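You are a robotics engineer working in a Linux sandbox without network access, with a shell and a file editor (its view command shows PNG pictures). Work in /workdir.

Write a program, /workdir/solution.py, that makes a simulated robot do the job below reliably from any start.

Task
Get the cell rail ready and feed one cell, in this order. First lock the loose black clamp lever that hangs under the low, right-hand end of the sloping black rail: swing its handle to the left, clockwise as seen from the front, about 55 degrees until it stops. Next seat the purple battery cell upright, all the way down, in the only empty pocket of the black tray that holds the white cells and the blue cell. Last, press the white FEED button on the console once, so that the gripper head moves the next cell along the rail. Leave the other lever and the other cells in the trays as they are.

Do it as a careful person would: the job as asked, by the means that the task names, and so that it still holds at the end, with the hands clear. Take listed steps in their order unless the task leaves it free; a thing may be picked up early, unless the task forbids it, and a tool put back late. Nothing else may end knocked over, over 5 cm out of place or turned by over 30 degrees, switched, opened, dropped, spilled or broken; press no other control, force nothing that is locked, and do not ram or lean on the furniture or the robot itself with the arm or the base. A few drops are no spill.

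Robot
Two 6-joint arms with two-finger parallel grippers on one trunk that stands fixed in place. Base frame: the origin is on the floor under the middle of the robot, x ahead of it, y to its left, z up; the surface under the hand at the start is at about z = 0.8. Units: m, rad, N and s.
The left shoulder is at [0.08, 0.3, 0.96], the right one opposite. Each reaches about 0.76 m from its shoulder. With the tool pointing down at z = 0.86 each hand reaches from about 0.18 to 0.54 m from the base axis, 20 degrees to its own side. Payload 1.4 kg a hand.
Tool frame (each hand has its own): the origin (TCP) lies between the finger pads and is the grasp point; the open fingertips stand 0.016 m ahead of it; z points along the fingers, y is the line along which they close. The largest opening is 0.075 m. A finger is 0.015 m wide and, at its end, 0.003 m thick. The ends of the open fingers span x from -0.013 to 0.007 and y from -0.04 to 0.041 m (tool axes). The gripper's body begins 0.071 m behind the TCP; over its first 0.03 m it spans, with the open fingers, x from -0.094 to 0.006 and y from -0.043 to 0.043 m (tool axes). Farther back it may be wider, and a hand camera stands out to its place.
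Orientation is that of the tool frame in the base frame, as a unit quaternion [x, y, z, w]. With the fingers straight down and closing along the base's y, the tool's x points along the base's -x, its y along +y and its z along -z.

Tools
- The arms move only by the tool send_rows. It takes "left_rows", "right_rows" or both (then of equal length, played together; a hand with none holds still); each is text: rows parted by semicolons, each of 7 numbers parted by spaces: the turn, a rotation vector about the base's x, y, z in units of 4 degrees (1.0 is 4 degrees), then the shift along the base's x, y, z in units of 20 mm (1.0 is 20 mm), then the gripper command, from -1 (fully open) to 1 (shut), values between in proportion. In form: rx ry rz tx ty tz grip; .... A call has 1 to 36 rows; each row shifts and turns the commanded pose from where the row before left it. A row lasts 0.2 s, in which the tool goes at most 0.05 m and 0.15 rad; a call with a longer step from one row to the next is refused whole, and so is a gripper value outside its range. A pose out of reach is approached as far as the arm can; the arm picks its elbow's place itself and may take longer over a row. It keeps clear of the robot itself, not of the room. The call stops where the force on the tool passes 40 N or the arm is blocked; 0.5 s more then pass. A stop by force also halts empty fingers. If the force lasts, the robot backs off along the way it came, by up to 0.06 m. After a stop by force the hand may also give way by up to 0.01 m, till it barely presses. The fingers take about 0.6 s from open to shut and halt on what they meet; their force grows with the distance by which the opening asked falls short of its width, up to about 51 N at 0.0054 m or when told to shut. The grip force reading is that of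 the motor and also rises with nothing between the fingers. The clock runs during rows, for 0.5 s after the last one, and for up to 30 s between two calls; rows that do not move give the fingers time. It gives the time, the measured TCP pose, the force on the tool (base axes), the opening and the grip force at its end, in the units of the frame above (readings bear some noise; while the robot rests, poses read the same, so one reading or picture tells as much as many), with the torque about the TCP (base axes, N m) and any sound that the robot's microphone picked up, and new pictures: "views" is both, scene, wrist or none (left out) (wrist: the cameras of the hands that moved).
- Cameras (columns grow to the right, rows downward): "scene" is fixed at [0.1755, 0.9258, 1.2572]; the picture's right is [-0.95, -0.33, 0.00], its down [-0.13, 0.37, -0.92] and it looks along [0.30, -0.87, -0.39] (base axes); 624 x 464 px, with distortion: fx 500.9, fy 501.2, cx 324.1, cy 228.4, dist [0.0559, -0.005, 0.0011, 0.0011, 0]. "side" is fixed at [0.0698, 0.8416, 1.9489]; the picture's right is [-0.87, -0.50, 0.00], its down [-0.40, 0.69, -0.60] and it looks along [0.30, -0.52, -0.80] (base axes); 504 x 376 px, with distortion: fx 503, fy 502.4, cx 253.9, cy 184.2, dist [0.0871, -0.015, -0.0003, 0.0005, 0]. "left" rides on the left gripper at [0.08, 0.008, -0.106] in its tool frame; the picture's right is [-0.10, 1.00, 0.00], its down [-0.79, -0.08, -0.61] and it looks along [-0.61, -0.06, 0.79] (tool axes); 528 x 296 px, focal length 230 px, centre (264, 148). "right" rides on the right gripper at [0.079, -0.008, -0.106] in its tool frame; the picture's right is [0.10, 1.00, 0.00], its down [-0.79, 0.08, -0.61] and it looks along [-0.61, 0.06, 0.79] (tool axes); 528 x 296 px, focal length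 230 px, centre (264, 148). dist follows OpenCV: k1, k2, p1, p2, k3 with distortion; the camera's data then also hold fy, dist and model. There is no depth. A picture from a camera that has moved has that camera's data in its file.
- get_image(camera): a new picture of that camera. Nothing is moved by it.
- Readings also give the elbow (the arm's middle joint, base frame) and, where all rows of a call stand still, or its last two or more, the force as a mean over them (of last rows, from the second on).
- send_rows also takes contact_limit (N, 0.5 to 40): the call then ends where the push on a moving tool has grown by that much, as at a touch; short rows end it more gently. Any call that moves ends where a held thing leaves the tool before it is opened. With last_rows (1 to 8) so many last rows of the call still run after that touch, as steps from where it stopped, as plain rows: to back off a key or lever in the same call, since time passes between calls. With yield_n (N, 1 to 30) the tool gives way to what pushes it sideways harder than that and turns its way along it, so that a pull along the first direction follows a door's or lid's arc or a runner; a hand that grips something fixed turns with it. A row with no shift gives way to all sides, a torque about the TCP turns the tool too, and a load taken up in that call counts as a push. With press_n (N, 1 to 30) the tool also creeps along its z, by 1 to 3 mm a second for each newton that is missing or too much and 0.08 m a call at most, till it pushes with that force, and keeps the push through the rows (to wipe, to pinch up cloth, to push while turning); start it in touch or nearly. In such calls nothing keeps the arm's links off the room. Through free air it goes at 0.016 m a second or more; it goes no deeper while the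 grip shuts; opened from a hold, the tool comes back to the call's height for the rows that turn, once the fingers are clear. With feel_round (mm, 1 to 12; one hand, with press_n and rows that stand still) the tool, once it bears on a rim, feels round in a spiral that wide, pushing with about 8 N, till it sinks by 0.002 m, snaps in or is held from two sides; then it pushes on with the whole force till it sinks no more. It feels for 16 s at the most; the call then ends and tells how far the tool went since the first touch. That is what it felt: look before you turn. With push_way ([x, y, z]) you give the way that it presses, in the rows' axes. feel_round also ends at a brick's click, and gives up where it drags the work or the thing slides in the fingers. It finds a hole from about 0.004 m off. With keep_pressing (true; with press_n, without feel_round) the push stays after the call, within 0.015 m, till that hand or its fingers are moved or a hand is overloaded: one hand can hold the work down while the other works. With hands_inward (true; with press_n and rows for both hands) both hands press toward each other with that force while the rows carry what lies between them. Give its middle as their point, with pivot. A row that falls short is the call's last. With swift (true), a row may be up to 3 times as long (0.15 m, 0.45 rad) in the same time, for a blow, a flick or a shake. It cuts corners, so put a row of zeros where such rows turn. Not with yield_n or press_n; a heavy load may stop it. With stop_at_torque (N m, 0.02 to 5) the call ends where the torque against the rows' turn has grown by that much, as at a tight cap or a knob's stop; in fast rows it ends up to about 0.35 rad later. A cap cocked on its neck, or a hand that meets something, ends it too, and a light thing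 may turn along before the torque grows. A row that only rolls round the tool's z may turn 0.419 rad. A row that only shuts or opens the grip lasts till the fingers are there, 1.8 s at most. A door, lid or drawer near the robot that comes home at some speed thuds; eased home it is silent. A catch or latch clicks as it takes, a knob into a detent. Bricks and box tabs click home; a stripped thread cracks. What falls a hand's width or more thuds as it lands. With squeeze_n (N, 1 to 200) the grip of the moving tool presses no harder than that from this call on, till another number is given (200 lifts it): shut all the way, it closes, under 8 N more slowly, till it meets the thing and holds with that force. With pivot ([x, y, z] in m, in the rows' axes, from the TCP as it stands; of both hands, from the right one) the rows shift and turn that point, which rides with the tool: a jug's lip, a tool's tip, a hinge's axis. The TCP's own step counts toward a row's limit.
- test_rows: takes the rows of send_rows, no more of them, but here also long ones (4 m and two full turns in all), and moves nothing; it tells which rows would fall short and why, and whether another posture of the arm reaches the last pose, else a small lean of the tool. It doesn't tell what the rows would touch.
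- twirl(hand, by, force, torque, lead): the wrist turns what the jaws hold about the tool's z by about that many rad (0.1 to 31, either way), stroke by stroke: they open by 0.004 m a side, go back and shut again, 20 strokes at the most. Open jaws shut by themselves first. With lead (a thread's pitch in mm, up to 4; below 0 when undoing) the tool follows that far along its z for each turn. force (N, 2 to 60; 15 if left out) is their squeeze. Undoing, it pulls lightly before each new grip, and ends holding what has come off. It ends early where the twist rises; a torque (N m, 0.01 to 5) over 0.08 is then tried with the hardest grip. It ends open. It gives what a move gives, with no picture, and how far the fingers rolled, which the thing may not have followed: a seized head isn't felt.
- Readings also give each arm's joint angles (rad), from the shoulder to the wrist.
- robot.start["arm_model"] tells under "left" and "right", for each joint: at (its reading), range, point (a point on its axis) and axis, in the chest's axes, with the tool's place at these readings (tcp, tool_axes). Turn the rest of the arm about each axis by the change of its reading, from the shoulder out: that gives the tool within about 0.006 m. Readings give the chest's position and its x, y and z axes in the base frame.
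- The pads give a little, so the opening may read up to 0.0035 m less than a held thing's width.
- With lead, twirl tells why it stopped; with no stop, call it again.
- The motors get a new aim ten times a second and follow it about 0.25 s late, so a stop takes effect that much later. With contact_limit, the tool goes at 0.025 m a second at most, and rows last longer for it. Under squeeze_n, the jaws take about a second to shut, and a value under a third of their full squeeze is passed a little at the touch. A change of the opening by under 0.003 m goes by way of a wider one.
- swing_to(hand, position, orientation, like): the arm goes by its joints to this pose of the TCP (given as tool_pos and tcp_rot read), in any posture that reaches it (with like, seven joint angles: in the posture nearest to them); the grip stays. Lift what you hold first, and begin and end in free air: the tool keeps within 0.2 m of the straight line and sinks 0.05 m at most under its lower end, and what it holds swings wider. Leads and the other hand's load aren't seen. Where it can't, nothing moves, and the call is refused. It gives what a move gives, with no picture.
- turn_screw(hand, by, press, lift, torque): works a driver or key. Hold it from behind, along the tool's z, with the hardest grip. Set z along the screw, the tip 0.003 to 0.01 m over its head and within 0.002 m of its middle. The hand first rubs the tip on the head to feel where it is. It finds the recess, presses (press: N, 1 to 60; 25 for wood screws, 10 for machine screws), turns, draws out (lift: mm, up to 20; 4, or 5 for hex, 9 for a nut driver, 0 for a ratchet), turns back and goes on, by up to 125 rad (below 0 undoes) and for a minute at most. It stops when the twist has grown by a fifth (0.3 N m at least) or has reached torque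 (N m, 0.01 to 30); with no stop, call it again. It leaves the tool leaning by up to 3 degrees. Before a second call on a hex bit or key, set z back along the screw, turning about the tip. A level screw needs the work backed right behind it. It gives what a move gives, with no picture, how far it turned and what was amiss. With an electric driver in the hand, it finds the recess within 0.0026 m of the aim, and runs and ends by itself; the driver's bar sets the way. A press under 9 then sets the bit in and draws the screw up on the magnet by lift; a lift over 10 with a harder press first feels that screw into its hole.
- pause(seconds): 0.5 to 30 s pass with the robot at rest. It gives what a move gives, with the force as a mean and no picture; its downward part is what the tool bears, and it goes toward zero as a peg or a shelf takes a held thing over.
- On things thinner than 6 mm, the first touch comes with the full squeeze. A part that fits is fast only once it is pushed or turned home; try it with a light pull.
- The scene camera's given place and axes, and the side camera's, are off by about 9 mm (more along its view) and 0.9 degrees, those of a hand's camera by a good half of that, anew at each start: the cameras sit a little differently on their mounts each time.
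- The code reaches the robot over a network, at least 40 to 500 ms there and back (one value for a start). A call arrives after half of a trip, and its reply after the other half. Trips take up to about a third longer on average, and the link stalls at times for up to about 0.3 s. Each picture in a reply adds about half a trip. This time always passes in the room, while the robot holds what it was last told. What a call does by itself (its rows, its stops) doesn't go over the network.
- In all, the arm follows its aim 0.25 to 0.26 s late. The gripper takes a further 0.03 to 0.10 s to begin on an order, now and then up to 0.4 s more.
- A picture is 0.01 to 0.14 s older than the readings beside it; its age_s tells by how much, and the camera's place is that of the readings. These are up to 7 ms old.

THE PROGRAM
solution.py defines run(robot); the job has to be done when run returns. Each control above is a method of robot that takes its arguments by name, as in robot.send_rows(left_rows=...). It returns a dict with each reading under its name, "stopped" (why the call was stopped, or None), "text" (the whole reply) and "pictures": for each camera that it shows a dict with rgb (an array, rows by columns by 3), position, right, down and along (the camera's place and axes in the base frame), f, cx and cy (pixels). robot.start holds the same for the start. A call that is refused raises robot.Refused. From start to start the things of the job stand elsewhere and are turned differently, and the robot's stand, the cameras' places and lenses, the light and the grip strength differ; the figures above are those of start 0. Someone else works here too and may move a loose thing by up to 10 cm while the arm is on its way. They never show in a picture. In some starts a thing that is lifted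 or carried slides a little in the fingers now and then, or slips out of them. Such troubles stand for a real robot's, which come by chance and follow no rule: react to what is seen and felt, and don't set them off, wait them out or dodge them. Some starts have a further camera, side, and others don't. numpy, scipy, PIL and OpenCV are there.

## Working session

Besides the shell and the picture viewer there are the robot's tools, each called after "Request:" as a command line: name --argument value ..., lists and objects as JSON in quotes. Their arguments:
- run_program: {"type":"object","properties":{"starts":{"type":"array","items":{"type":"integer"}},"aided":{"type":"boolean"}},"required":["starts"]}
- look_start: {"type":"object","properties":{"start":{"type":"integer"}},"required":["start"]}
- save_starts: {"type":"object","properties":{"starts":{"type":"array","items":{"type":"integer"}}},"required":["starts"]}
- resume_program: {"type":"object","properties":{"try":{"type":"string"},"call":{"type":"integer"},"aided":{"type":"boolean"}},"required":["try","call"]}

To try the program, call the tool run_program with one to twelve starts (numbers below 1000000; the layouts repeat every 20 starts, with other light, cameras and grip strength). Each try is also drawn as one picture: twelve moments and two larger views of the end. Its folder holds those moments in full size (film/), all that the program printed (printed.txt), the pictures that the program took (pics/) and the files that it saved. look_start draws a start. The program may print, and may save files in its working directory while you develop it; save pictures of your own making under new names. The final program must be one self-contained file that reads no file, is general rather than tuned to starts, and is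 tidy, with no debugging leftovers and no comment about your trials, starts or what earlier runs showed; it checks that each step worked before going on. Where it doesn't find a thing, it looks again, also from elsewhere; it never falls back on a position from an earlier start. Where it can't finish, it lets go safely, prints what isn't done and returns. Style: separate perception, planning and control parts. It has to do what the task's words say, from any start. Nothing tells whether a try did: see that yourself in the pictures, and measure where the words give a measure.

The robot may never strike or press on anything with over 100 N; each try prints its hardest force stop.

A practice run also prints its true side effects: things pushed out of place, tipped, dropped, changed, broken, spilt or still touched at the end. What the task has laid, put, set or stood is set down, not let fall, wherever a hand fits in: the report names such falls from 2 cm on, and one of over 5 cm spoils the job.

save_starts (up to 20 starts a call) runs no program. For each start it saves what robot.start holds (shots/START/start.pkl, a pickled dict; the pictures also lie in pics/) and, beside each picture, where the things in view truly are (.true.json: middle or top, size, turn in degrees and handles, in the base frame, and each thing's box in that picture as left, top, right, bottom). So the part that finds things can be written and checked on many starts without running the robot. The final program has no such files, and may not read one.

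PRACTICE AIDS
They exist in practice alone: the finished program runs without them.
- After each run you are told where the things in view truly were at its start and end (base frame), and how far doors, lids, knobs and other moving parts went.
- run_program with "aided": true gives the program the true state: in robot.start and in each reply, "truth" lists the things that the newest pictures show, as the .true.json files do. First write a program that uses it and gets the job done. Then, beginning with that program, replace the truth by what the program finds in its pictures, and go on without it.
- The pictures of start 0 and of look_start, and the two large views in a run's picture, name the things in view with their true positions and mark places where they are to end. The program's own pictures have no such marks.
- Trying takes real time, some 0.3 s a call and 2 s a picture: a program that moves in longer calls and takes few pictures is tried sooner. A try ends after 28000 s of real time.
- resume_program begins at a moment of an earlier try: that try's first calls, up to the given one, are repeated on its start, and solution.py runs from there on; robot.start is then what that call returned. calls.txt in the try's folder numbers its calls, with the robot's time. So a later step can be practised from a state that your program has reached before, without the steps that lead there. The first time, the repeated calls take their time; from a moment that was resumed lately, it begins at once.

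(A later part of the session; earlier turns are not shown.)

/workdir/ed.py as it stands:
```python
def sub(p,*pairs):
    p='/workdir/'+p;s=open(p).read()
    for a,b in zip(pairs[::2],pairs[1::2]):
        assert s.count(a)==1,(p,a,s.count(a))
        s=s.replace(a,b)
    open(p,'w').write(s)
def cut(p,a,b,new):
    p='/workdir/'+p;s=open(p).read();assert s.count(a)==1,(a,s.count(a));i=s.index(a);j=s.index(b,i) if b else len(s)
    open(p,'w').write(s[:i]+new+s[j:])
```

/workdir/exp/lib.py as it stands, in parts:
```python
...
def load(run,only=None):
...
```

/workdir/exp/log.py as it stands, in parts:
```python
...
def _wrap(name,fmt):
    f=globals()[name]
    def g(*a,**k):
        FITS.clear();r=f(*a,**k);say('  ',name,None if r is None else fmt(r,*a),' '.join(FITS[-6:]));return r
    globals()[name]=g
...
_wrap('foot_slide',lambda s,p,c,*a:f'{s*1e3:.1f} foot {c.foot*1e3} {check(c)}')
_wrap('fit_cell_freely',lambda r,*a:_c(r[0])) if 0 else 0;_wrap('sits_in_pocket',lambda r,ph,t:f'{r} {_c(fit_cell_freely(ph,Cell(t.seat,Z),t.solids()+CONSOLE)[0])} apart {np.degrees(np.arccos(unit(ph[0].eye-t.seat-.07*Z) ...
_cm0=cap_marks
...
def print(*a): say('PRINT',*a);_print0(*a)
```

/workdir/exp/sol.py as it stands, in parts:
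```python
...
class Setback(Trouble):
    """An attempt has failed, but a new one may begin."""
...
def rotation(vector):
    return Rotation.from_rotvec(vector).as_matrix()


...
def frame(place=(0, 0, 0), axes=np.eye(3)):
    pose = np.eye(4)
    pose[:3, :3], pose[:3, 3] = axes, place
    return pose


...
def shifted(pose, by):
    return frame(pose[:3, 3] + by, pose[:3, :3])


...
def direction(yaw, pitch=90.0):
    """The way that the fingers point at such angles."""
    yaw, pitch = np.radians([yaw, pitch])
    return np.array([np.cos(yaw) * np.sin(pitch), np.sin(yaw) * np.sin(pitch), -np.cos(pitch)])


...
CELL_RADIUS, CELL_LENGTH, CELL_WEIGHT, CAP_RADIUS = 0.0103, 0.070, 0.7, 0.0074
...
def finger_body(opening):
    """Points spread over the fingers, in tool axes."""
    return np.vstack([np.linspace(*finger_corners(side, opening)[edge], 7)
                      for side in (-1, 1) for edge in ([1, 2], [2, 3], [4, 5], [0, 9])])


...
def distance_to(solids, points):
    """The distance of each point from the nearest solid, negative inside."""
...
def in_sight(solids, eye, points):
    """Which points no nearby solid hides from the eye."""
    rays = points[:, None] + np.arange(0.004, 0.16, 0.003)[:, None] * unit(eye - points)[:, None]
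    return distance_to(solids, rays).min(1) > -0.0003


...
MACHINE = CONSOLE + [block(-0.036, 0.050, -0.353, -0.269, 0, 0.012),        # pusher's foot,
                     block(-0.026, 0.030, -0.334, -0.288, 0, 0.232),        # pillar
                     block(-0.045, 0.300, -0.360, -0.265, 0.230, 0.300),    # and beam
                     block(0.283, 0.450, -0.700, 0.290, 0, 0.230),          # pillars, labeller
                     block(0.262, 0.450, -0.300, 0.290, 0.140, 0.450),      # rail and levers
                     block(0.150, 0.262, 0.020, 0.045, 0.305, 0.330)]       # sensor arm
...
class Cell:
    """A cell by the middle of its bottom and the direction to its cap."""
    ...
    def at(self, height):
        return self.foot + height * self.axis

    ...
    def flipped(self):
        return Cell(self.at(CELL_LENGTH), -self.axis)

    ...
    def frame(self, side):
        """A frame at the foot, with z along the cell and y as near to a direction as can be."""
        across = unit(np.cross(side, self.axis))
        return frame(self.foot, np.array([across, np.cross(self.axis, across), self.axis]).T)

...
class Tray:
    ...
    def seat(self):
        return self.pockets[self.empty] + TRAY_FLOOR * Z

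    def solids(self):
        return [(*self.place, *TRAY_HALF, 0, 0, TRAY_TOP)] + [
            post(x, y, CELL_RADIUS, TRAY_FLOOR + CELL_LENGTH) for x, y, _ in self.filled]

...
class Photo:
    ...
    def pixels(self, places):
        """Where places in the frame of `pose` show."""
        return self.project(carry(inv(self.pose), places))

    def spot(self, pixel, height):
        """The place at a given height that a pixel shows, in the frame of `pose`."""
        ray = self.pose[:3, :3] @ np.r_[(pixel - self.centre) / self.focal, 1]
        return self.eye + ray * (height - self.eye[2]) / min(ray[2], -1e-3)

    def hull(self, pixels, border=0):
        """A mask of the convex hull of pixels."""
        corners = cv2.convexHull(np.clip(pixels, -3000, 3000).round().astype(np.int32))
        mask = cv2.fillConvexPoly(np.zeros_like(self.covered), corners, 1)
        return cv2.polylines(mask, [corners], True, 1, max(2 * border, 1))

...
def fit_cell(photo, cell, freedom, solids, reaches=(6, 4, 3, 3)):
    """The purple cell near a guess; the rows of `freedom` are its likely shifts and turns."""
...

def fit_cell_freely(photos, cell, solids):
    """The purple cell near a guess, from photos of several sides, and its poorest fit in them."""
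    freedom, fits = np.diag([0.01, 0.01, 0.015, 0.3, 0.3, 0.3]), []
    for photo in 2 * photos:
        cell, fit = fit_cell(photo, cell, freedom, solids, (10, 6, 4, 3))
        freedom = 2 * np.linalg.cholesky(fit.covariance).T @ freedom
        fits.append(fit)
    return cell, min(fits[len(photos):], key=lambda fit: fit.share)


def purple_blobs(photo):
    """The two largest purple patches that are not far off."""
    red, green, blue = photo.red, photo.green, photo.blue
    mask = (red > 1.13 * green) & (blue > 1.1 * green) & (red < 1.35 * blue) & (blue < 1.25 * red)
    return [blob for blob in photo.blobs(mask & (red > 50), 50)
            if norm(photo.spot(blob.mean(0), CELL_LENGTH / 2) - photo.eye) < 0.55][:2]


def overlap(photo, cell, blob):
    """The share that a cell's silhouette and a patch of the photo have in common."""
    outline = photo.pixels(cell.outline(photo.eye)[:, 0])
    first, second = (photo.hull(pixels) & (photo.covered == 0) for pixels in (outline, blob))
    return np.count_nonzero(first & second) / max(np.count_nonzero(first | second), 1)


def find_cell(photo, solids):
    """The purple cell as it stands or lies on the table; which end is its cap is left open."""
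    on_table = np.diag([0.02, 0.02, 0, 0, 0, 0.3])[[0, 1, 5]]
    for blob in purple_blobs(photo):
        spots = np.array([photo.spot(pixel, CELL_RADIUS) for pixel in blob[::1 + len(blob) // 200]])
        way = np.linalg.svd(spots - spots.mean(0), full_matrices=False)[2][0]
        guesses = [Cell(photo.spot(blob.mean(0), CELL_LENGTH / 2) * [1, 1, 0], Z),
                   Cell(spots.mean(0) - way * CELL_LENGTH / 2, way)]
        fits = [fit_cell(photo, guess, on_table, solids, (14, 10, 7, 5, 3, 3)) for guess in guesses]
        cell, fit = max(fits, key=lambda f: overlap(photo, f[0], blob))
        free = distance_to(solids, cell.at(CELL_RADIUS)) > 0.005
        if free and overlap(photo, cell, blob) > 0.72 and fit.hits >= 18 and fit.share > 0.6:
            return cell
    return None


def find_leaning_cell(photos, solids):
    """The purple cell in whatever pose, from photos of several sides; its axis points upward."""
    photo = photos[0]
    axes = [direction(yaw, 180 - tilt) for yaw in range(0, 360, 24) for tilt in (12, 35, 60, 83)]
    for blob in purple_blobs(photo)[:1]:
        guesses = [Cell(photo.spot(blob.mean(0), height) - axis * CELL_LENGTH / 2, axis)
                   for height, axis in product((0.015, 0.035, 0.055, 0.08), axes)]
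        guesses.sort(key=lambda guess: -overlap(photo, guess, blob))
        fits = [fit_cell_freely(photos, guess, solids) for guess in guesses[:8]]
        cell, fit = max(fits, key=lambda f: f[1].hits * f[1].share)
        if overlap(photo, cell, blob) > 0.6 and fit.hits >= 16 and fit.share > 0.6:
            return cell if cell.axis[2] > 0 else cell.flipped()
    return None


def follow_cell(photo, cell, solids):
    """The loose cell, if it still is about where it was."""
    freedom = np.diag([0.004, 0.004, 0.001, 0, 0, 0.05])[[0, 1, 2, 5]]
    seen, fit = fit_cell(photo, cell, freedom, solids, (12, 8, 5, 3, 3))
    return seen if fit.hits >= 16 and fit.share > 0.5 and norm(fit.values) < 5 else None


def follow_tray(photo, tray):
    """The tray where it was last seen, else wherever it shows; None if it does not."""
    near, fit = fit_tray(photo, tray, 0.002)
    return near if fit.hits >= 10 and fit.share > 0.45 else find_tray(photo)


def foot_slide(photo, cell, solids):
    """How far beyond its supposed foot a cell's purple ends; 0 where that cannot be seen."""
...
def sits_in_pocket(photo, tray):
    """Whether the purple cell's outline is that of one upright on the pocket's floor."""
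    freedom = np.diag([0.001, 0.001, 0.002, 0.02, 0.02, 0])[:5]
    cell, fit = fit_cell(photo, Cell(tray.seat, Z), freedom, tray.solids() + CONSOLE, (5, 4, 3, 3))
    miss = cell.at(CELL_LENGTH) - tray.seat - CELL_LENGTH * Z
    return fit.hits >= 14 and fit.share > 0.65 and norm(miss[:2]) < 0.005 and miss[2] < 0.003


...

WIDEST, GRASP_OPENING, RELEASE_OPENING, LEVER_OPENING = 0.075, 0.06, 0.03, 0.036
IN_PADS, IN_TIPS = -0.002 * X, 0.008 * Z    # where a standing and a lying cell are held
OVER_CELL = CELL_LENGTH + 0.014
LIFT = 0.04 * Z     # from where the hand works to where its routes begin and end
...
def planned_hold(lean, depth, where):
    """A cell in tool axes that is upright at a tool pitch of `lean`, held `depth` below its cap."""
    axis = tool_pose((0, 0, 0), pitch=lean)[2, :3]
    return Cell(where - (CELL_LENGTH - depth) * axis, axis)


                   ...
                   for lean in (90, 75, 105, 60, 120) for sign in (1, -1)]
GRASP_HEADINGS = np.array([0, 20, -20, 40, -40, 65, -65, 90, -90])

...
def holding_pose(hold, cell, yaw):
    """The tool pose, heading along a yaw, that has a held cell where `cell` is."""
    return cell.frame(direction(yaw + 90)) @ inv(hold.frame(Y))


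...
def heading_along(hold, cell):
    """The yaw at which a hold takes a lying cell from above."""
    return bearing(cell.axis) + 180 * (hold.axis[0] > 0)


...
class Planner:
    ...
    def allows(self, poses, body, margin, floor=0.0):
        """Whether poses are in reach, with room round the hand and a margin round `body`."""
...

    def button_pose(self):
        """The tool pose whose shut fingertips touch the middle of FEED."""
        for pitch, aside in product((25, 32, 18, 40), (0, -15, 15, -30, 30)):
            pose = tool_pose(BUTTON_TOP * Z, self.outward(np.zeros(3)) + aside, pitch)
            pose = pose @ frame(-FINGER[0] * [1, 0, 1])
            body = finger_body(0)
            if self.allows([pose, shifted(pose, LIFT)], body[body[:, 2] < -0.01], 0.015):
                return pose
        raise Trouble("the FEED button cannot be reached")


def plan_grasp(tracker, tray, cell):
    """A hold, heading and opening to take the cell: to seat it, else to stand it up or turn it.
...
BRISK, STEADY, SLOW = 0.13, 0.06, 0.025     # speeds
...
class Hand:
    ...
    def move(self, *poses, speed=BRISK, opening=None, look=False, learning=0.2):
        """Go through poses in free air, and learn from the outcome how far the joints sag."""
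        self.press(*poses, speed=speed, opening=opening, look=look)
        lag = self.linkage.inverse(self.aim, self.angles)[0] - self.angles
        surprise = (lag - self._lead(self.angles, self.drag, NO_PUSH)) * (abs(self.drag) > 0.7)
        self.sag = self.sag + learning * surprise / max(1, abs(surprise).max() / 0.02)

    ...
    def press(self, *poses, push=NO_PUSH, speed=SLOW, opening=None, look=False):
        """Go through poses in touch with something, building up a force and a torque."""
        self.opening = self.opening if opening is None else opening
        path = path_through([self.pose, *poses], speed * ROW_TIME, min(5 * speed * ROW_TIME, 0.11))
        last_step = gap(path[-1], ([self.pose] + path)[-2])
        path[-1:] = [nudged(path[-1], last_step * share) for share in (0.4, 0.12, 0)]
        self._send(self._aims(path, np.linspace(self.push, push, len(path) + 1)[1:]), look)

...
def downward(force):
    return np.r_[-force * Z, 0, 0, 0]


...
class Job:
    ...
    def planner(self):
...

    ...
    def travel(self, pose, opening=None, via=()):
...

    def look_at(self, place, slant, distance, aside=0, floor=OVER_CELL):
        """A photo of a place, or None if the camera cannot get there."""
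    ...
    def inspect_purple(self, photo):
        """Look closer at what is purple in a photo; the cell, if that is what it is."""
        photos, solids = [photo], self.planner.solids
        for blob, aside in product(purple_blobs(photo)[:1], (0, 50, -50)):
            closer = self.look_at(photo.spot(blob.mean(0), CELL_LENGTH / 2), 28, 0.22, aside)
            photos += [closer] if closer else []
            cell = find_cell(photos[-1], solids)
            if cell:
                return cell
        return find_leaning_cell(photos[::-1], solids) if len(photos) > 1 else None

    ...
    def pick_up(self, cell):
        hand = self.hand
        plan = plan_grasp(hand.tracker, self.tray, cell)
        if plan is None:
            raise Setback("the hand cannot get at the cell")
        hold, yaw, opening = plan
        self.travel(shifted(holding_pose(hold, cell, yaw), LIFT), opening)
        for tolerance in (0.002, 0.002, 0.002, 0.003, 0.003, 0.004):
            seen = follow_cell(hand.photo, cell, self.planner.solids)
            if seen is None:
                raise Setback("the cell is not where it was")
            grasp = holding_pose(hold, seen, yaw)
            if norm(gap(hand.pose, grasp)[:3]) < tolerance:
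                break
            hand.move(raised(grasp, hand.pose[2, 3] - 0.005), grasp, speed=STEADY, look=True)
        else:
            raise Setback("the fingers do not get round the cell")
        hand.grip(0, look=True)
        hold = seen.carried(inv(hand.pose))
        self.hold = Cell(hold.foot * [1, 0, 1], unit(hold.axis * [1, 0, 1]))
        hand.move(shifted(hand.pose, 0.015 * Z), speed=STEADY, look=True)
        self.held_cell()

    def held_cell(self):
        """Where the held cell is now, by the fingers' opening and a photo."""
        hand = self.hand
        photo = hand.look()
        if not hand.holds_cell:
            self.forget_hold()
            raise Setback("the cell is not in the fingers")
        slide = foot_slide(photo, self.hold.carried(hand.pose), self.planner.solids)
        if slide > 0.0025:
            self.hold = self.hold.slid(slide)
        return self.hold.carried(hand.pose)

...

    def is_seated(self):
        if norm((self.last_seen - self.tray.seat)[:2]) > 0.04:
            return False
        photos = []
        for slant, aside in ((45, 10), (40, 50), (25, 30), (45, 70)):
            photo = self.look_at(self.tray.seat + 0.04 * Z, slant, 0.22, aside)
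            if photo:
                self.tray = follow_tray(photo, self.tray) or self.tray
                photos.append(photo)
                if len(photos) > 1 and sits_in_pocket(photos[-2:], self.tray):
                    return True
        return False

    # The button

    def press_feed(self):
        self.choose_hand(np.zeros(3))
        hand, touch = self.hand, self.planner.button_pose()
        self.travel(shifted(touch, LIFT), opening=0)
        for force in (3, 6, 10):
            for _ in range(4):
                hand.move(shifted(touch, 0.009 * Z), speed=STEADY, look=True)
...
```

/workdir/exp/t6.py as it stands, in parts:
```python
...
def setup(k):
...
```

```bash
cd /workdir; python3 - <<'P'
from ed import *
cut('src/g_job.py','        photos = []\n        for slant, aside in ((45, 10)','    # The button','''        proofs = 0
        for slant, aside in ((45, 10), (40, 50), (25, 30), (45, 70)):
            photo = self.look_at(self.tray.seat + 0.04 * Z, slant, 0.22, aside)
            if photo:
                self.tray = follow_tray(photo, self.tray) or self.tray
                proofs += sits_in_pocket(photo, self.tray)
            if proofs == 2:
                return True
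        return False

''')
sub('src/g_job.py','''    def is_seated(self):
''','''    def is_seated(self):
        """Whether the cell is seen from two sides to sit in its pocket."""
''')
cut('src/d_things.py','def fit_cell_freely(','def purple_blobs(','')
cut('src/d_things.py','def overlap(','def find_cell(','''def overlap(photo, cell, blob, solids):
    """The share that what shows of a cell and a patch of the photo have in common."""
    outline = cell.outline(photo.eye)[:, 0]
    outline = outline[in_sight(solids, photo.eye, outline)]
    if len(outline) < 3:
        return 0.0
    first, second = (photo.hull(pixels) > photo.covered for pixels in (photo.pixels(outline), blob))
    return np.count_nonzero(first & second) / max(np.count_nonzero(first | second), 1)


''')
cut('src/d_things.py','def find_leaning_cell(','def follow_cell(','''def find_leaning_cell(photos, solids):
    """The purple cell in whatever pose, from photos of several sides; its axis points upward."""
    views = [(photo, blob) for photo in photos for blob in purple_blobs(photo)[:1]]
    if len(views) < 2:
        return None

    def agreement(cell):
        return np.mean([overlap(photo, cell, blob, solids) for photo, blob in views])

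    def refined(cell):
        freedom, shares = np.diag([0.008, 0.008, 0.008, 0.2, 0.2, 0.2]), []
        for reaches, (photo, _) in product(((8, 5, 3), (4, 3)), views):
            cell, fit = fit_cell(photo, cell, freedom, solids, reaches)
            freedom = 2 * np.linalg.cholesky(fit.covariance).T @ freedom
            shares.append(fit.share)
        return cell, agreement(cell) * np.mean(shares[len(views):])

    first, patch = views[0]
    axes = [direction(yaw, 180 - tilt) for tilt, step in ((0, 360), (27, 45), (55, 24), (83, 24))
            for yaw in range(0, 360, step)]
    guesses = [Cell(first.spot(patch.mean(0), height) - axis * CELL_LENGTH / 2, axis)
               for height, axis in product(np.arange(0.01, 0.09, 0.015), axes)]
    cell, score = max(map(refined, sorted(guesses, key=agreement)[-8:]), key=lambda r: r[1])
    if score < 0.45:
        return None
    return cell if cell.axis[2] > 0 else cell.flipped()


''')
sub('src/d_things.py','overlap(photo, f[0], blob))','overlap(photo, f[0], blob, solids))','overlap(photo, cell, blob) > 0.72','overlap(photo, cell, blob, solids) > 0.72')
sub('src/g_job.py','find_leaning_cell(photos[::-1], solids) if len(photos) > 1 else None','find_leaning_cell(photos[::-1], solids)')
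cut('exp/log.py',"_wrap('fit_cell_freely'","_wrap('lever_angle'","_wrap('sits_in_pocket',lambda r,*a:r);")
P
./build.sh exp/sol.py; cat > exp/t22.py <<'P'
from lib import *
import itertools
for run,I in (('019_start1',[14,15,16]),('019_start5',[16,17,18]),('019_start10',[16,17,18]),('020_start9',[19,20,21]),('020_start1',None),('021_start2',None),('021_start7',[40,41,42,43]),('021_start7',[44,45,46,47]),('021_start7',[48,49,50,51])):
    if I is None:
        L=pickle.load(open(f'/workdir/runs/{run}/log.pkl','rb'));I=[i for i,r in enumerate(L) if 'inspect_purple' in r.get('who',[]) and r.get('pictures') and i>12][:3];del L
    P=load(run,I);I=list(P);p=P[I[0]];t=p.T['purple returned cell'];t0=time.time();S=MACHINE+p.tray.solids()
    for J in (I,I[-2:]):
        c=find_leaning_cell([P[a] for a in J[::-1]],S);m=t['centre']-p.O
        print(run,J,c and f"{(c.middle-m)*1e3} tilt {np.degrees(np.arccos(c.axis[2])):.0f} vs {t['tilt']} ov {[round(overlap(P[a],c,purple_blobs(P[a])[0],S),2) for a in J]}",'%.1fs'%(time.time()-t0),[(lambda c:c and (c.middle-m)*1e3)(find_cell(P[a],S)) for a in J])
P
cd exp; python3 t22.py
```

```text
019_start1 [14, 15, 16] [-0.1 -0.9  1.2] tilt 29 vs 29 ov [np.float64(0.92), np.float64(0.9), np.float64(0.84)] 1.7s [None, None, None]
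019_start1 [15, 16] [ 0.1 -0.3  0.7] tilt 29 vs 29 ov [np.float64(0.89), np.float64(0.86)] 2.9s [None, None]
019_start5 [16, 17, 18] [0.5 1.  0.1] tilt 62 vs 61 ov [np.float64(0.93), np.float64(0.84), np.float64(0.91)] 1.7s [None, None, None]
019_start5 [17, 18] [0.7 1.1 0.6] tilt 62 vs 61 ov [np.float64(0.83), np.float64(0.93)] 2.9s [None, None]
019_start10 [16, 17, 18] [-0.6 -0.9  0.6] tilt 25 vs 26 ov [np.float64(0.88), np.float64(0.8), np.float64(0.87)] 1.7s [None, None, None]
019_start10 [17, 18] [-0.4 -0.9  0.3] tilt 25 vs 26 ov [np.float64(0.79), np.float64(0.87)] 2.9s [None, None]
020_start9 [19, 20, 21] [-0.   0.3  0.9] tilt 27 vs 27 ov [np.float64(0.94), np.float64(0.78), np.float64(0.96)] 1.7s [None, None, None]
020_start9 [20, 21] [0.1 0.3 0.2] tilt 27 vs 27 ov [np.float64(0.78), np.float64(0.94)] 2.9s [None, None]
020_start1 [18, 25, 32] [-10.5  -4.1  13.2] tilt 25 vs 90 ov [np.float64(0.86), np.float64(0.87), np.float64(0.87)] 1.8s [array([ 0.1,  1. , -0.7]), array([ 0.1,  0.8, -0.7]), array([-0.1,  0.8, -0.7])]
020_start1 [25, 32] [-10.9  -4.4  13.6] tilt 25 vs 90 ov [np.float64(0.87), np.float64(0.87)] 3.0s [array([ 0.1,  0.8, -0.7]), array([-0.1,  0.8, -0.7])]
021_start2 [20, 21, 22] [-0.2 -0.   1.1] tilt 39 vs 40 ov [np.float64(0.89), np.float64(0.85), np.float64(0.93)] 1.7s [None, None, None]
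021_start2 [21, 22] [-0.3 -0.5  1.7] tilt 39 vs 40 ov [np.float64(0.87), np.float64(0.92)] 2.9s [None, None]
021_start7 [40, 41, 42, 43] [-7.1 -3.6 -0.1] tilt 13 vs 0 ov [np.float64(0.86), np.float64(0.83), np.float64(0.65), np.float64(0.66)] 2.3s [None, None, None, None]
021_start7 [42, 43] [ 7.8 -0.6 -1. ] tilt 14 vs 0 ov [np.float64(0.63), np.float64(0.85)] 3.6s [None, None]
021_start7 [44, 45, 46, 47] [ 2.7  0.3 13.3] tilt 62 vs 0 ov [np.float64(0.85), np.float64(0.71), np.float64(0.48), np.float64(0.73)] 2.4s [None, None, None, None]
021_start7 [46, 47] [ -6.   -2.4 -14.1] tilt 34 vs 0 ov [np.float64(0.5), np.float64(0.68)] 3.6s [None, None]
021_start7 [48, 49, 50, 51] [ 0.7 -0.7 -2.5] tilt 1 vs 0 ov [np.float64(0.76), np.float64(0.74), np.float64(0.88), np.float64(0.8)] 2.4s [None, None, None, None]
021_start7 [50, 51] [ 2.  -0.9 -2.1] tilt 5 vs 0 ov [np.float64(0.85), np.float64(0.81)] 3.7s [None, None]
```

```bash
cd /workdir; python3 - <<'P'
from ed import *
sub('src/d_things.py','score < 0.45','score < 0.55')
sub('src/e_planning.py','''    def button_pose(self):''','''    def drag(self, cell):
        """Two tool poses astride a lying cell that drag it away from what hems it in."""
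        spine = np.linspace(cell.at(CELL_RADIUS), cell.at(CELL_LENGTH - CELL_RADIUS), 5)
        for length, yaw in product((0.04, 0.08, 0.13, 0.2), (180, 150, 210, 240, 120, 270, 90)):
            shifts = np.linspace(0, length, 12)[:, None] * direction(yaw)
            room = distance_to(self.solids, spine + shifts[:, None]).min(1)
            if room.min() < min(room[0] - 0.004, CELL_RADIUS) or room[-1] < 0.04:
                continue
            for roll, hold in product((0, 0.2, -0.2), ASTRIDE_HOLDS):
                lean = frame(cell.foot, rotation(roll * cell.axis)) @ frame(-cell.foot)
                pose = lean @ holding_pose(hold, cell, heading_along(hold, cell))
                path = [shifted(pose, shift) for shift in (LIFT, *shifts)]
                if self.allows(path, finger_body(ASTRIDE_OPENING), 0):
                    return pose, path[-1]
        return None

    def button_pose(self):''',
'''GRASP_HEADINGS =''','''ASTRIDE_HOLDS = [planned_hold(sign * lean, depth, AT_TIPS) for depth in (0.035, 0.018, 0.052)
                 for lean in (75, 105, 90, 60, 120, 50, 130) for sign in (1, -1)]
GRASP_HEADINGS =''',
'''WIDEST, GRASP_OPENING, RELEASE_OPENING, LEVER_OPENING = 0.075, 0.06, 0.03, 0.036
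IN_PADS, IN_TIPS = -0.002 * X, 0.008 * Z    # where a standing and a lying cell are held
''','''WIDEST, GRASP_OPENING, LEVER_OPENING = 0.075, 0.06, 0.036
RELEASE_OPENING, ASTRIDE_OPENING = 0.03, 0.01

# Where the fingers have a cell's axis: to hold it standing, to hold it lying, to drag it.
IN_PADS, IN_TIPS, AT_TIPS = np.array([(-0.002, 0, 0), (0, 0, 0.008), (0.006, 0, 0.0243)])
''')
sub('src/g_job.py','''        if plan is None:
            raise Setback("the hand cannot get at the cell")
''','''        if plan is None:
            self.drag_clear(cell)
            raise Setback("the fingers had no room round the cell")
''','''    def held_cell(self):''','''    def drag_clear(self, cell):
        hand, poses = self.hand, cell.lies and self.planner.drag(cell)
        if poses:
            start, end = poses
            self.travel(shifted(start, LIFT), ASTRIDE_OPENING)
            hand.move(shifted(start, 0.005 * Z), speed=STEADY, look=True)
            hand.press(start, push=downward(2))
            hand.press(end, push=downward(2))
            hand.move(shifted(hand.pose, LIFT), speed=SLOW)

    def held_cell(self):''')
P
./build.sh exp/sol.py; cat > exp/t25.py <<'P'
from t6 import *
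for k in (1,2,8,10,15):
    P,c=setup(k);out=[];t0=time.time();sx=P.tray.seat[0]
    for name,m,d in (('gapT',(sx,.05),0),('gapC',(sx-.02,.039),180),('gapM',(sx-.04,.045),8),('front',(-.048,-.08),90),('tfront',(sx-.07,.11),90),('perp',(-.073,-.05),0)):
        ax=direction(d);cell=Cell(np.r_[m,.0103]-.035*ax,ax)
        g=plan_grasp(P.tracker,P.tray,cell);r=None if g else P.drag(cell)
        out.append(f'{name}:'+(f'L{lean(g[0])} o{g[2]*1e3:.0f}' if g else f'drag{((r[1]-r[0])[:2,3]*1e3).round()}' if r else 'NONE'))
    print(k,' | '.join(out),'%.0fs'%(time.time()-t0))
P
cd exp; python3 t25.py
```

```text
1 gapT:drag[-69. -40.] | gapC:drag[-69. -40.] | gapM:drag[-69. -40.] | front:drag[-40.   0.] | tfront:drag[-40.   0.] | perp:L120 o60 1s
2 gapT:drag[-200.    0.] | gapC:drag[-200.    0.] | gapM:drag[-200.    0.] | front:drag[-40.   0.] | tfront:drag[-40.   0.] | perp:L120 o60 1s
8 gapT:drag[-130.    0.] | gapC:drag[-130.    0.] | gapM:drag[-130.    0.] | front:drag[-40.   0.] | tfront:drag[-40.   0.] | perp:L120 o60 1s
10 gapT:drag[-69. -40.] | gapC:drag[-35. -20.] | gapM:drag[-20. -35.] | front:drag[-40.   0.] | tfront:drag[-40.   0.] | perp:L120 o60 1s
15 gapT:NONE | gapC:NONE | gapM:drag[-200.    0.] | front:drag[-40.   0.] | tfront:drag[-40.   0.] | perp:L120 o60 1s
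```

```bash
cd /workdir && ls && wc -l src/* && cat build.sh && cat exp/log.py && cat exp/e7.py
```

```text
build.sh
ed.py
exp
lst.py
lst2.py
mont.py
o.sh
pics
runs
shots
solution.py
src
src_018
start0
v
zoom.py
  152 src/a_geometry.py
  241 src/b_shapes.py
  287 src/c_photo.py
  187 src/d_things.py
  258 src/e_planning.py
  120 src/f_control.py
  405 src/g_job.py
 1650 total
#!/bin/bash
# usage: build.sh out [extra...]
out=$1; shift
python3 - "$out" "$@" <<'P'
import sys,glob
parts=[open(f).read().strip('\n') for f in sorted(glob.glob('/workdir/src/*.py'))+sys.argv[2:]]
open(sys.argv[1],'w').write('\n\n\n'.join(parts)+'\n')
P
import pickle,sys,traceback
np.set_printoptions(precision=1,suppress=True,linewidth=200)
LOG=[];OUT=[];TRUTH={}
def say(*a): OUT.append(' '.join(str(x) for x in a))
def _truth(r):
    t=r.get('truth',[]);TRUTH.update({x['name']:x for x in (t if isinstance(t,list) else t['things'])})
_send0=Hand._send
def _send(s,aims,look,**o):
    try: _send0(s,aims,look,**o)
    finally:
        r=s.reply;_truth(r);f=sys._getframe(1);names=[]
        while f and f.f_code.co_name!='run': names.append(f.f_code.co_name);f=f.f_back
        g=getattr(s,'goal',s.pose);e=gap(g,s.pose)
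        lag=s.linkage.inverse(s.aim,s.angles)[0]-s.angles-s.drag*s.FRICTION-s.sag
        say(len(LOG),'<'.join(n for n in names[:4] if n not in('press',)),r['time_s'],'at',s.pose[:3,3]*1e3,'err',e[:3]*1e3,np.degrees(e[3:]),'lag',(lag*1e3).round().astype(int),'w',round(s.width*1e3,1),r['stopped'] or '',r.get('heard') or '','' if s.photo is None or s.photo.anchored else 'UNANCHORED')
        LOG.append(dict(r,hand=s.side,pose=s.pose,cam=None if s.photo is None else s.photo.pose,mount=s.tracker.mount,goal=g,covered=None if s.photo is None else np.packbits(s.photo.covered),who=names,lag=lag+s.drag*s.FRICTION+s.sag,drag=s.drag,q=s.angles))
Hand._send=_send
_aims0=Hand._aims
def _aims(s,path,pushes): s.goal=path[-1];return _aims0(s,path,pushes)
Hand._aims=_aims
_run0=run
def run(robot):
    LOG[:]=[dict(robot.start)];OUT[:]=[];_truth(robot.start)
    try: _run0(robot)
    except Exception: print(traceback.format_exc()[-900:])
    finally: open('out.txt','w').write('\n'.join(OUT)+'\n');pickle.dump(LOG,open('log.pkl','wb'))
def check(c):
    if 'purple returned cell' not in TRUTH: return ''
    t=TRUTH['purple returned cell'];O=np.r_[TRUTH['white feed button']['centre'][:2],.8]
    return f"true-err {(c.middle+O-t['centre'])*1e3} tilt {t.get('tilt')} vs {np.degrees(np.arccos(min(1,c.axis[2]))):.1f}"
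def _wrap(name,fmt):
    f=globals()[name]
    def g(*a,**k):
        FITS.clear();r=f(*a,**k);say('  ',name,None if r is None else fmt(r,*a),' '.join(FITS[-6:]));return r
    globals()[name]=g
FITS=[];_fit0=fit_outline
def fit_outline(*a,**k):
    f=_fit0(*a,**k);FITS.append(f'{f.hits}/{f.shown}');return f
_lean=lambda h:round(float(np.degrees(np.arctan2(-h.axis[0],-h.axis[2]))),1)
_c=lambda c,*a:f'{c.middle*1e3} ax {c.axis*57} {check(c)}'
for _n in('find_cell','find_leaning_cell','follow_cell'): _wrap(_n,_c)
for _n in('find_tray','follow_tray'): _wrap(_n,lambda t,*a:f'{t.seat*1e3} {np.degrees(t.place[2]):.1f}')
_wrap('foot_slide',lambda s,p,c,*a:f'{s*1e3:.1f} foot {c.foot*1e3} {check(c)}')
_wrap('sits_in_pocket',lambda r,*a:r);_wrap('lever_angle',lambda r,*a:r);_wrap('text_changed',lambda r,*a:r)
_cm0=cap_marks
def cap_marks(*a): r=_cm0(*a);say('   marks',(r*100).round());return r
_wrap('plan_grasp',lambda r,*a:(_lean(r[0]),(r[0].foot*1e3).round(),round(float(r[1])),r[2]))
_print0=print
def print(*a): say('PRINT',*a);_print0(*a)
import os,zlib
Job.lock_lever=lambda s:s.choose_hand(LEVER_WAY[0][:3,3])
Job.press_feed=lambda s:None
class Wrap:
    def __init__(s,r):
        s.r=r;s.start=r.start;s.Refused=r.Refused;s.armed=None
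        s.rng=np.random.default_rng(zlib.crc32(np.asarray(r.start['pictures']['left']['rgb']).tobytes()))
    def send_rows(s,**k):
        if s.armed is not None and s.skip: s.skip-=1;return s.r.send_rows(**k)
        if s.armed is None: return s.r.send_rows(**k)
        key=[x for x in k if x.endswith('_rows')][0];rows=k[key].split(';');n=max(1,int(len(rows)*s.armed));s.armed=None
        rows=rows[:n]+['0 0 0 0 0 0 0.25']*4+['0 0 0 0 0 0 1']*2
        r=dict(s.r.send_rows(**{**k,key:';'.join(rows[:36])}));r['stopped']='test drop';return r
_dl=Job.deliver
def _deliver(s):
    if not hasattr(s,'did'):
        s.did=1;w=s.hand.robot;w.rng.uniform();w.armed=w.rng.uniform(0,.85);w.skip=int(w.rng.uniform()<.3);print('drop at',round(w.armed,2),w.skip)
    return _dl(s)
Job.deliver=_deliver
_run1=run
def run(robot): _run1(Wrap(robot))
```

```bash
cd /workdir && cat src/a* src/b*
```

```text
"""Lock the rail's clamp lever, seat the purple cell in the black tray, then press FEED once.

Places are given in the bench frame: its origin lies on the table under the FEED button, x points
from the console's front to the rail, y to the left and z up. The hand camera finds that frame and
keeps track of it, which also makes up for the errors of the arm's own readings.

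Parts: geometry, shapes, perception, planning, control, and the job that ties them together.
"""
from contextlib import contextmanager
from dataclasses import dataclass, replace
from itertools import product

import cv2
import numpy as np
from numpy.linalg import inv, norm, solve
from scipy.spatial.transform import Rotation


class Trouble(Exception):
    """A step cannot be finished."""


class Setback(Trouble):
    """An attempt has failed, but a new one may begin."""


# ======================================================================================
# Geometry
# ======================================================================================

X, Y, Z = np.eye(3)


def unit(v):
    return v / np.maximum(norm(v, axis=-1, keepdims=True), 1e-12)


def rotation(vector):
    return Rotation.from_rotvec(vector).as_matrix()


def turn_of(matrix):
    return Rotation.from_matrix(matrix).as_rotvec()


def frame(place=(0, 0, 0), axes=np.eye(3)):
    pose = np.eye(4)
    pose[:3, :3], pose[:3, 3] = axes, place
    return pose


def motion(step):
    """The pose for a shift followed by a rotation vector."""
    return frame(step[:3], rotation(step[3:6]))


def flat(x, y, yaw):
    return frame((x, y, 0), rotation(Z * yaw))


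def shifted(pose, by):
    return frame(pose[:3, 3] + by, pose[:3, :3])


def nudged(pose, step):
    """The pose shifted, and turned about its own origin, along the outer axes."""
    return frame(pose[:3, 3] + step[:3], rotation(step[3:]) @ pose[:3, :3])


def gap(start, end):
    """The step by which `nudged` turns one pose into the other."""
    return np.r_[end[:3, 3] - start[:3, 3], turn_of(end[:3, :3] @ start[:3, :3].T)]


def path_through(poses, stride, turn):
    """Poses along straight legs, at most a stride and a turn apart, without the first one."""
    path = []
    for start, end in zip(poses, poses[1:]):
        step = gap(start, end)
        count = int(max(norm(step[:3]) / stride, norm(step[3:]) / turn)) + 1
        path += [nudged(start, step * (k + 1) / count) for k in range(count)]
    return path


def carry(pose, points):
    return points @ pose[:3, :3].T + pose[:3, 3]


def tool_pose(place, yaw=0.0, pitch=0.0, roll=0.0):
    """A tool pose from angles in degrees: fingers down at pitch 0, level along the yaw at 90."""
    yaw, pitch, roll = np.radians([yaw, pitch, roll])
    down = np.diag([-1.0, 1.0, -1.0])
    return frame(place, rotation(Z * yaw) @ rotation(-Y * pitch) @ down @ rotation(Z * roll))


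def direction(yaw, pitch=90.0):
    """The way that the fingers point at such angles."""
    yaw, pitch = np.radians([yaw, pitch])
    return np.array([np.cos(yaw) * np.sin(pitch), np.sin(yaw) * np.sin(pitch), -np.cos(pitch)])


def bearing(v):
    return np.degrees(np.arctan2(v[1], v[0]))


def slopes(function, at):
    """A function's value and its numerical Jacobian."""
    value = function(at)
    return value, np.array([(function(at + 1e-6 * e) - value) / 1e-6 for e in np.eye(len(at))]).T


class Linkage:
    """Kinematics of one arm in the base frame."""

    JOINTS = [0, 1, 3, 4, 5, 6]

    def __init__(self, start, side):
        model = start["arm_model"][side]
        chest = frame(start["chest position"], np.array(start["chest axes"]).T)
        self.side = side
        self.home = np.array(model["at"])[self.JOINTS]
        self.low, self.high = np.array(model["range"])[self.JOINTS].T
        self.points = carry(chest, np.array(model["point"])[self.JOINTS])
        self.axes = unit(np.array(model["axis"])[self.JOINTS] @ chest[:3, :3].T)
        self.tool = chest @ frame(model["tcp"], rotation(turn_of(np.array(model["tool_axes"]).T)))

    def read(self, reply):
        """The tool pose and the joint angles in a reply."""
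        axes = Rotation.from_quat(reply[self.side + "_tcp_rot"]).as_matrix()
        angles = np.array(reply[self.side + "_joint angles"])[self.JOINTS]
        return frame(reply[self.side + "_tool_pos"], axes), angles

    def forward(self, angles):
        """The tool pose, its Jacobian and the places of the joints."""
        pose, axes, points = np.eye(4), np.empty((6, 3)), np.empty((6, 3))
        for i, turn in enumerate(rotation(self.axes * (angles - self.home)[:, None])):
            axes[i], points[i] = pose[:3, :3] @ self.axes[i], carry(pose, self.points[i])
            pose = pose @ frame(self.points[i] - turn @ self.points[i], turn)
        pose = pose @ self.tool
        return pose, np.vstack([np.cross(axes, pose[:3, 3] - points).T, axes.T]), points

    def inverse(self, pose, seed):
        """Joint angles for a tool pose, and by about how far they miss it."""
        angles, weight = seed.copy(), np.array([1, 1, 1, 0.2, 0.2, 0.2])
        for _ in range(30):
            now, jacobian, _ = self.forward(angles)
            error, jacobian = gap(now, pose) * weight, jacobian * weight[:, None]
            if norm(error) < 2e-5:
                break
            step = solve(jacobian.T @ jacobian + 1e-5 * np.eye(6), jacobian.T @ error)
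            angles = np.clip(angles + step * min(1, 0.4 / abs(step).max()), self.low, self.high)
        return angles, norm(error)
# ======================================================================================
# Shapes
#
# An outline is an array of point pairs. Each pair is a sample on an edge and a point just
# beyond it along that edge; the darker side is on the right for one who looks along the edge.
# ======================================================================================

CELL_RADIUS, CELL_LENGTH, CELL_WEIGHT, CAP_RADIUS = 0.0103, 0.070, 0.7, 0.0074
TRAY_HALF, TRAY_TOP, TRAY_FLOOR, POCKET_RADIUS = np.array([0.0405, 0.0785]), 0.026, 0.003, 0.0124
POCKETS = np.array([(x, y, 0) for x in (-0.019, 0.019) for y in (-0.057, -0.019, 0.019, 0.057)])
BUTTON_TOP, BUTTON_PITCH, BUTTON_RADIUS = 0.0607, 0.040, 0.0085
LEVER_PIVOT = np.array([0.279, -0.192, 0.197])
LEVER_LOOSE, LEVER_LOCKED = -38.0, 17.0     # degrees from straight down, toward the left

# Corners of a finger: tool x, distance outward from its pad, tool z.
FINGER = np.array([(5.9, 0.36, 15.6), (6.4, 2.74, 14.8), (6.75, 7.35, -12.2), (7.2, 20.6, -45.1),
                   (-5.9, -0.2, 13.8), (-38.7, 1.27, -24.1), (7, 25, -60), (-20, 30, -72),
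                   (-90, 0, -70), (0, 0, -72)]) / 1000

# Points spread over the gripper's body, the wrist and the camera, in tool axes.
HAND_BULK = np.array([*product((-94, -60, -27, 6), (-46, 0, 46), (-71, -110)),
                      *product((-135, -70, -5), (-40, 40), (-160, -230)),
                      *((x, y, z) for x, z in ((70, -113), (90, -98), (105, -118), (85, -133))
                        for y in (-23, 0, 23))]) / 1000


def line(start, end, count):
    start, end = np.array(start, float), np.array(end, float)
    points = start + (np.arange(count)[:, None] + 0.5) / count * (end - start)
    return np.stack([points, points + 1e-4 * unit(end - start)], 1)


def arc(centre, radius, start, end, count):
    """A level arc: brighter inside if it runs counter-clockwise as seen from above."""
    angles = np.linspace(start, end, count)[:, None] + [0, 0.01 * np.sign(end - start)]
    return centre + radius * np.stack([np.cos(angles), np.sin(angles), 0 * angles], -1)


def dark_plate(x0, x1, y0, y1, z, counts):
    """The front, left, back and right edges of a dark level rectangle."""
    corners = [(x0, y0, z), (x0, y1, z), (x1, y1, z), (x1, y0, z), (x0, y0, z)]
    return [line(a, b, count) for a, b, count in zip(corners, corners[1:], counts)]


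def finger_corners(side, opening):
    return (FINGER + Y * opening / 2) * [1, side, 1]


def finger_outline(opening):
    parts = []
    for side in (-1, 1):
        corners = finger_corners(side, opening)
        for a, b, count in ((0, 1, 3), (1, 2, 11), (2, 3, 11), (4, 0, 5), (5, 4, 12)):
            parts.append(line(*corners[[a, b][::side]], count)[1:-1])
    return np.vstack(parts)


def finger_body(opening):
    """Points spread over the fingers, in tool axes."""
    return np.vstack([np.linspace(*finger_corners(side, opening)[edge], 7)
                      for side in (-1, 1) for edge in ([1, 2], [2, 3], [4, 5], [0, 9])])


def machine_outline(eye):
    """Edges of the console and of the rail's two pillars as seen from a place."""
    front, left, back, right = dark_plate(-0.035, 0.0872, -0.2469, 0.0249, 0.0517, (24, 12, 24, 12))
    parts = [front, left, back[:18], right[6:]]
    parts += dark_plate(0.0374, 0.071, -0.1628, 0.0069, 0.0534, (16, 5, 16, 5))
    parts.append(arc((0, -0.2128, 0.0531), 0.0268, 0.5 * np.pi, 1.4 * np.pi, 9))
    parts.append(line((0.079, -0.1853, 0.0517), (0.034, -0.1853, 0.0517), 5))
    parts.append(line((-0.0344, -0.351, 0), (-0.0344, -0.291, 0), 6))
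    for y in -BUTTON_PITCH * np.arange(4):
        away = np.arctan2(y - eye[1], -eye[0])
        parts.append(arc((0, y, BUTTON_TOP + 0.0004), BUTTON_RADIUS, away - 1, away + 1, 5))
    foot, face, step = 0.2839, 0.3075, 0.016
    for y, height in ((-0.102, 0.21), (0.218, 0.15)):
        y0, y1 = y - 0.0616, y + 0.0616
        z0, z1 = step * (eye[1] > y0), step * (eye[1] < y1)
        parts += [line((foot, y0, 0), (foot, y1, 0), 12),
                  line((foot + 0.03, y0, z0), (foot, y0, z0), 3),
                  line((foot, y1, z1), (foot + 0.03, y1, z1), 3),
                  line((face, y + 0.014, step), (face, y - 0.014, step), 4)]
        for slot in (y - 0.02, y + 0.02):
            parts += [line((face, slot + 0.0036, 0.02), (face, slot + 0.0036, height), 9),
                      line((face, slot - 0.0036, height), (face, slot - 0.0036, 0.02), 9)]
    return np.vstack(parts)


def lever_point(angle, radius):
    """A point on the handle's middle line; the handle flares toward the front."""
    return LEVER_PIVOT + rotation(X * np.radians(angle)) @ [0.013 - 0.28 * radius, 0, -radius]


def lever_outline(angle):
    root, tip = lever_point(angle, 0.012), lever_point(angle, 0.064)
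    side = rotation(X * np.radians(angle)) @ -Y
    return np.vstack([line(root + 0.0062 * side, tip + 0.0048 * side, 14),
                      line(tip - 0.0048 * side, root - 0.0062 * side, 14)])


def block(x0, x1, y0, y1, z0, z1):
    """A solid: middle x and y, yaw, half sizes, radius that is added all round, bottom and top."""
    return (x0 + x1) / 2, (y0 + y1) / 2, 0, (x1 - x0) / 2, (y1 - y0) / 2, 0, z0, z1


def post(x, y, radius, top):
    return x, y, 0, 0, 0, radius, 0, top


def distance_to(solids, points):
    """The distance of each point from the nearest solid, negative inside."""
    x, y, yaw, half_x, half_y, radius, bottom, top = np.array(solids).T
    dx, dy, z = points[..., :1] - x, points[..., 1:2] - y, points[..., 2:]
    u = abs(dx * np.cos(yaw) + dy * np.sin(yaw)) - half_x
    v = abs(dy * np.cos(yaw) - dx * np.sin(yaw)) - half_y

    def corner(a, b):
        return np.hypot(np.maximum(a, 0), np.maximum(b, 0)) + np.minimum(np.maximum(a, b), 0)

    return corner(corner(u, v) - radius, np.maximum(bottom - z, z - top)).min(-1)


def in_sight(solids, eye, points):
    """Which points no nearby solid hides from the eye."""
    rays = points[:, None] + np.arange(0.004, 0.16, 0.003)[:, None] * unit(eye - points)[:, None]
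    return distance_to(solids, rays).min(1) > -0.0003


CONSOLE = [block(-0.040, 0.092, -0.252, 0.030, 0, 0.054),
           block(-0.013, 0.013, -0.173, 0.013, 0, 0.063),       # row of buttons
           block(-0.022, 0.076, -0.236, -0.190, 0, 0.092)]      # emergency stop and main switch
MACHINE = CONSOLE + [block(-0.036, 0.050, -0.353, -0.269, 0, 0.012),        # pusher's foot,
                     block(-0.026, 0.030, -0.334, -0.288, 0, 0.232),        # pillar
                     block(-0.045, 0.300, -0.360, -0.265, 0.230, 0.300),    # and beam
                     block(0.283, 0.450, -0.700, 0.290, 0, 0.230),          # pillars, labeller
                     block(0.262, 0.450, -0.300, 0.290, 0.140, 0.450),      # rail and levers
                     block(0.150, 0.262, 0.020, 0.045, 0.305, 0.330)]       # sensor arm


@dataclass(frozen=True)
class Cell:
    """A cell by the middle of its bottom and the direction to its cap."""

    foot: np.ndarray
    axis: np.ndarray

    def at(self, height):
        return self.foot + height * self.axis

    @property
    def middle(self):
        return self.at(CELL_LENGTH / 2)

    @property
    def lowest(self):
        """The height of its lowest point."""
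        return min(self.foot[2], self.at(CELL_LENGTH)[2]) - CELL_RADIUS * norm(self.axis[:2])

    @property
    def stands(self):
        return bool(abs(self.axis[2]) > 0.99)

    @property
    def lies(self):
        return abs(self.axis[2]) < 0.3

    def flipped(self):
        return Cell(self.at(CELL_LENGTH), -self.axis)

    def slid(self, by):
        return Cell(self.at(-by), self.axis)

    def carried(self, pose):
        return Cell(carry(pose, self.foot), pose[:3, :3] @ self.axis)

    def frame(self, side):
        """A frame at the foot, with z along the cell and y as near to a direction as can be."""
        across = unit(np.cross(side, self.axis))
        return frame(self.foot, np.array([across, np.cross(self.axis, across), self.axis]).T)

    def ring(self, height, radius, count):
        pose = self.frame(np.eye(3)[abs(self.axis).argmin()])
        return carry(pose, arc(height * Z, radius, 0, 2 * np.pi, count + 1)[1:, 0])

    def body(self):
        return np.vstack([self.ring(height, CELL_RADIUS, 8) for height in (0, 0.025, 0.05)])

    def varied(self, step):
        axis = rotation(step[3:]) @ self.axis
        return Cell(self.middle + step[:3] - axis * CELL_LENGTH / 2, axis)

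    def outline(self, eye):
        """The silhouette as seen from a place, brighter inside."""
        level = (eye - self.foot) @ self.axis
        toward = eye - self.at(level)
        edge = np.arccos(CELL_RADIUS / max(norm(toward), 1.1 * CELL_RADIUS))
        over = 2 * np.pi * (level > CELL_LENGTH)
        under = 2 * np.pi * (level < 0)
        path = np.vstack([line((edge, 0), (edge, CELL_LENGTH), 16),
                          line((edge, CELL_LENGTH), (over - edge, CELL_LENGTH), 10)[1:-1],
                          line((-edge, CELL_LENGTH), (-edge, 0), 16),
                          line((-edge, 0), (edge - under, 0), 10)[1:-1]])
        angle, height, toward = path[..., :1], path[..., 1:], unit(toward)
        around = np.cos(angle) * toward + np.sin(angle) * np.cross(self.axis, toward)
        return self.at(height) + CELL_RADIUS * around


@dataclass(frozen=True)
class Tray:
    """The black tray by x, y and yaw, and the number of its empty pocket."""

    place: np.ndarray
    empty: int = -1

    @property
    def pockets(self):
        return carry(flat(*self.place), POCKETS)

    @property
    def filled(self):
        return [pocket for number, pocket in enumerate(self.pockets) if number != self.empty]

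    @property
    def seat(self):
        return self.pockets[self.empty] + TRAY_FLOOR * Z

    def solids(self):
        return [(*self.place, *TRAY_HALF, 0, 0, TRAY_TOP)] + [
            post(x, y, CELL_RADIUS, TRAY_FLOOR + CELL_LENGTH) for x, y, _ in self.filled]

    def outline(self, eye):
        """The tray's silhouette, the dark rings on its cells and the empty pocket's rim."""
        pose = flat(*self.place)
        (x, y), (eye_x, eye_y, _) = TRAY_HALF, carry(inv(pose), eye)
        faces_eye = eye_x < -x, eye_y > y, eye_x > x, eye_y < -y
        sides = dark_plate(-x, x, -y, y, 0, (30, 18, 30, 18))
        parts = [side + (0 if near else TRAY_TOP) * Z for side, near in zip(sides, faces_eye)]
        cap = arc((TRAY_FLOOR + CELL_LENGTH) * Z, CAP_RADIUS, 1.75 * np.pi, 0, 8)
        rim = arc(TRAY_TOP * Z, POCKET_RADIUS, 1.875 * np.pi, 0, 16)
        parts += [(rim if number == self.empty else cap) + at for number, at in enumerate(POCKETS)]
        return carry(pose, np.vstack(parts))
```

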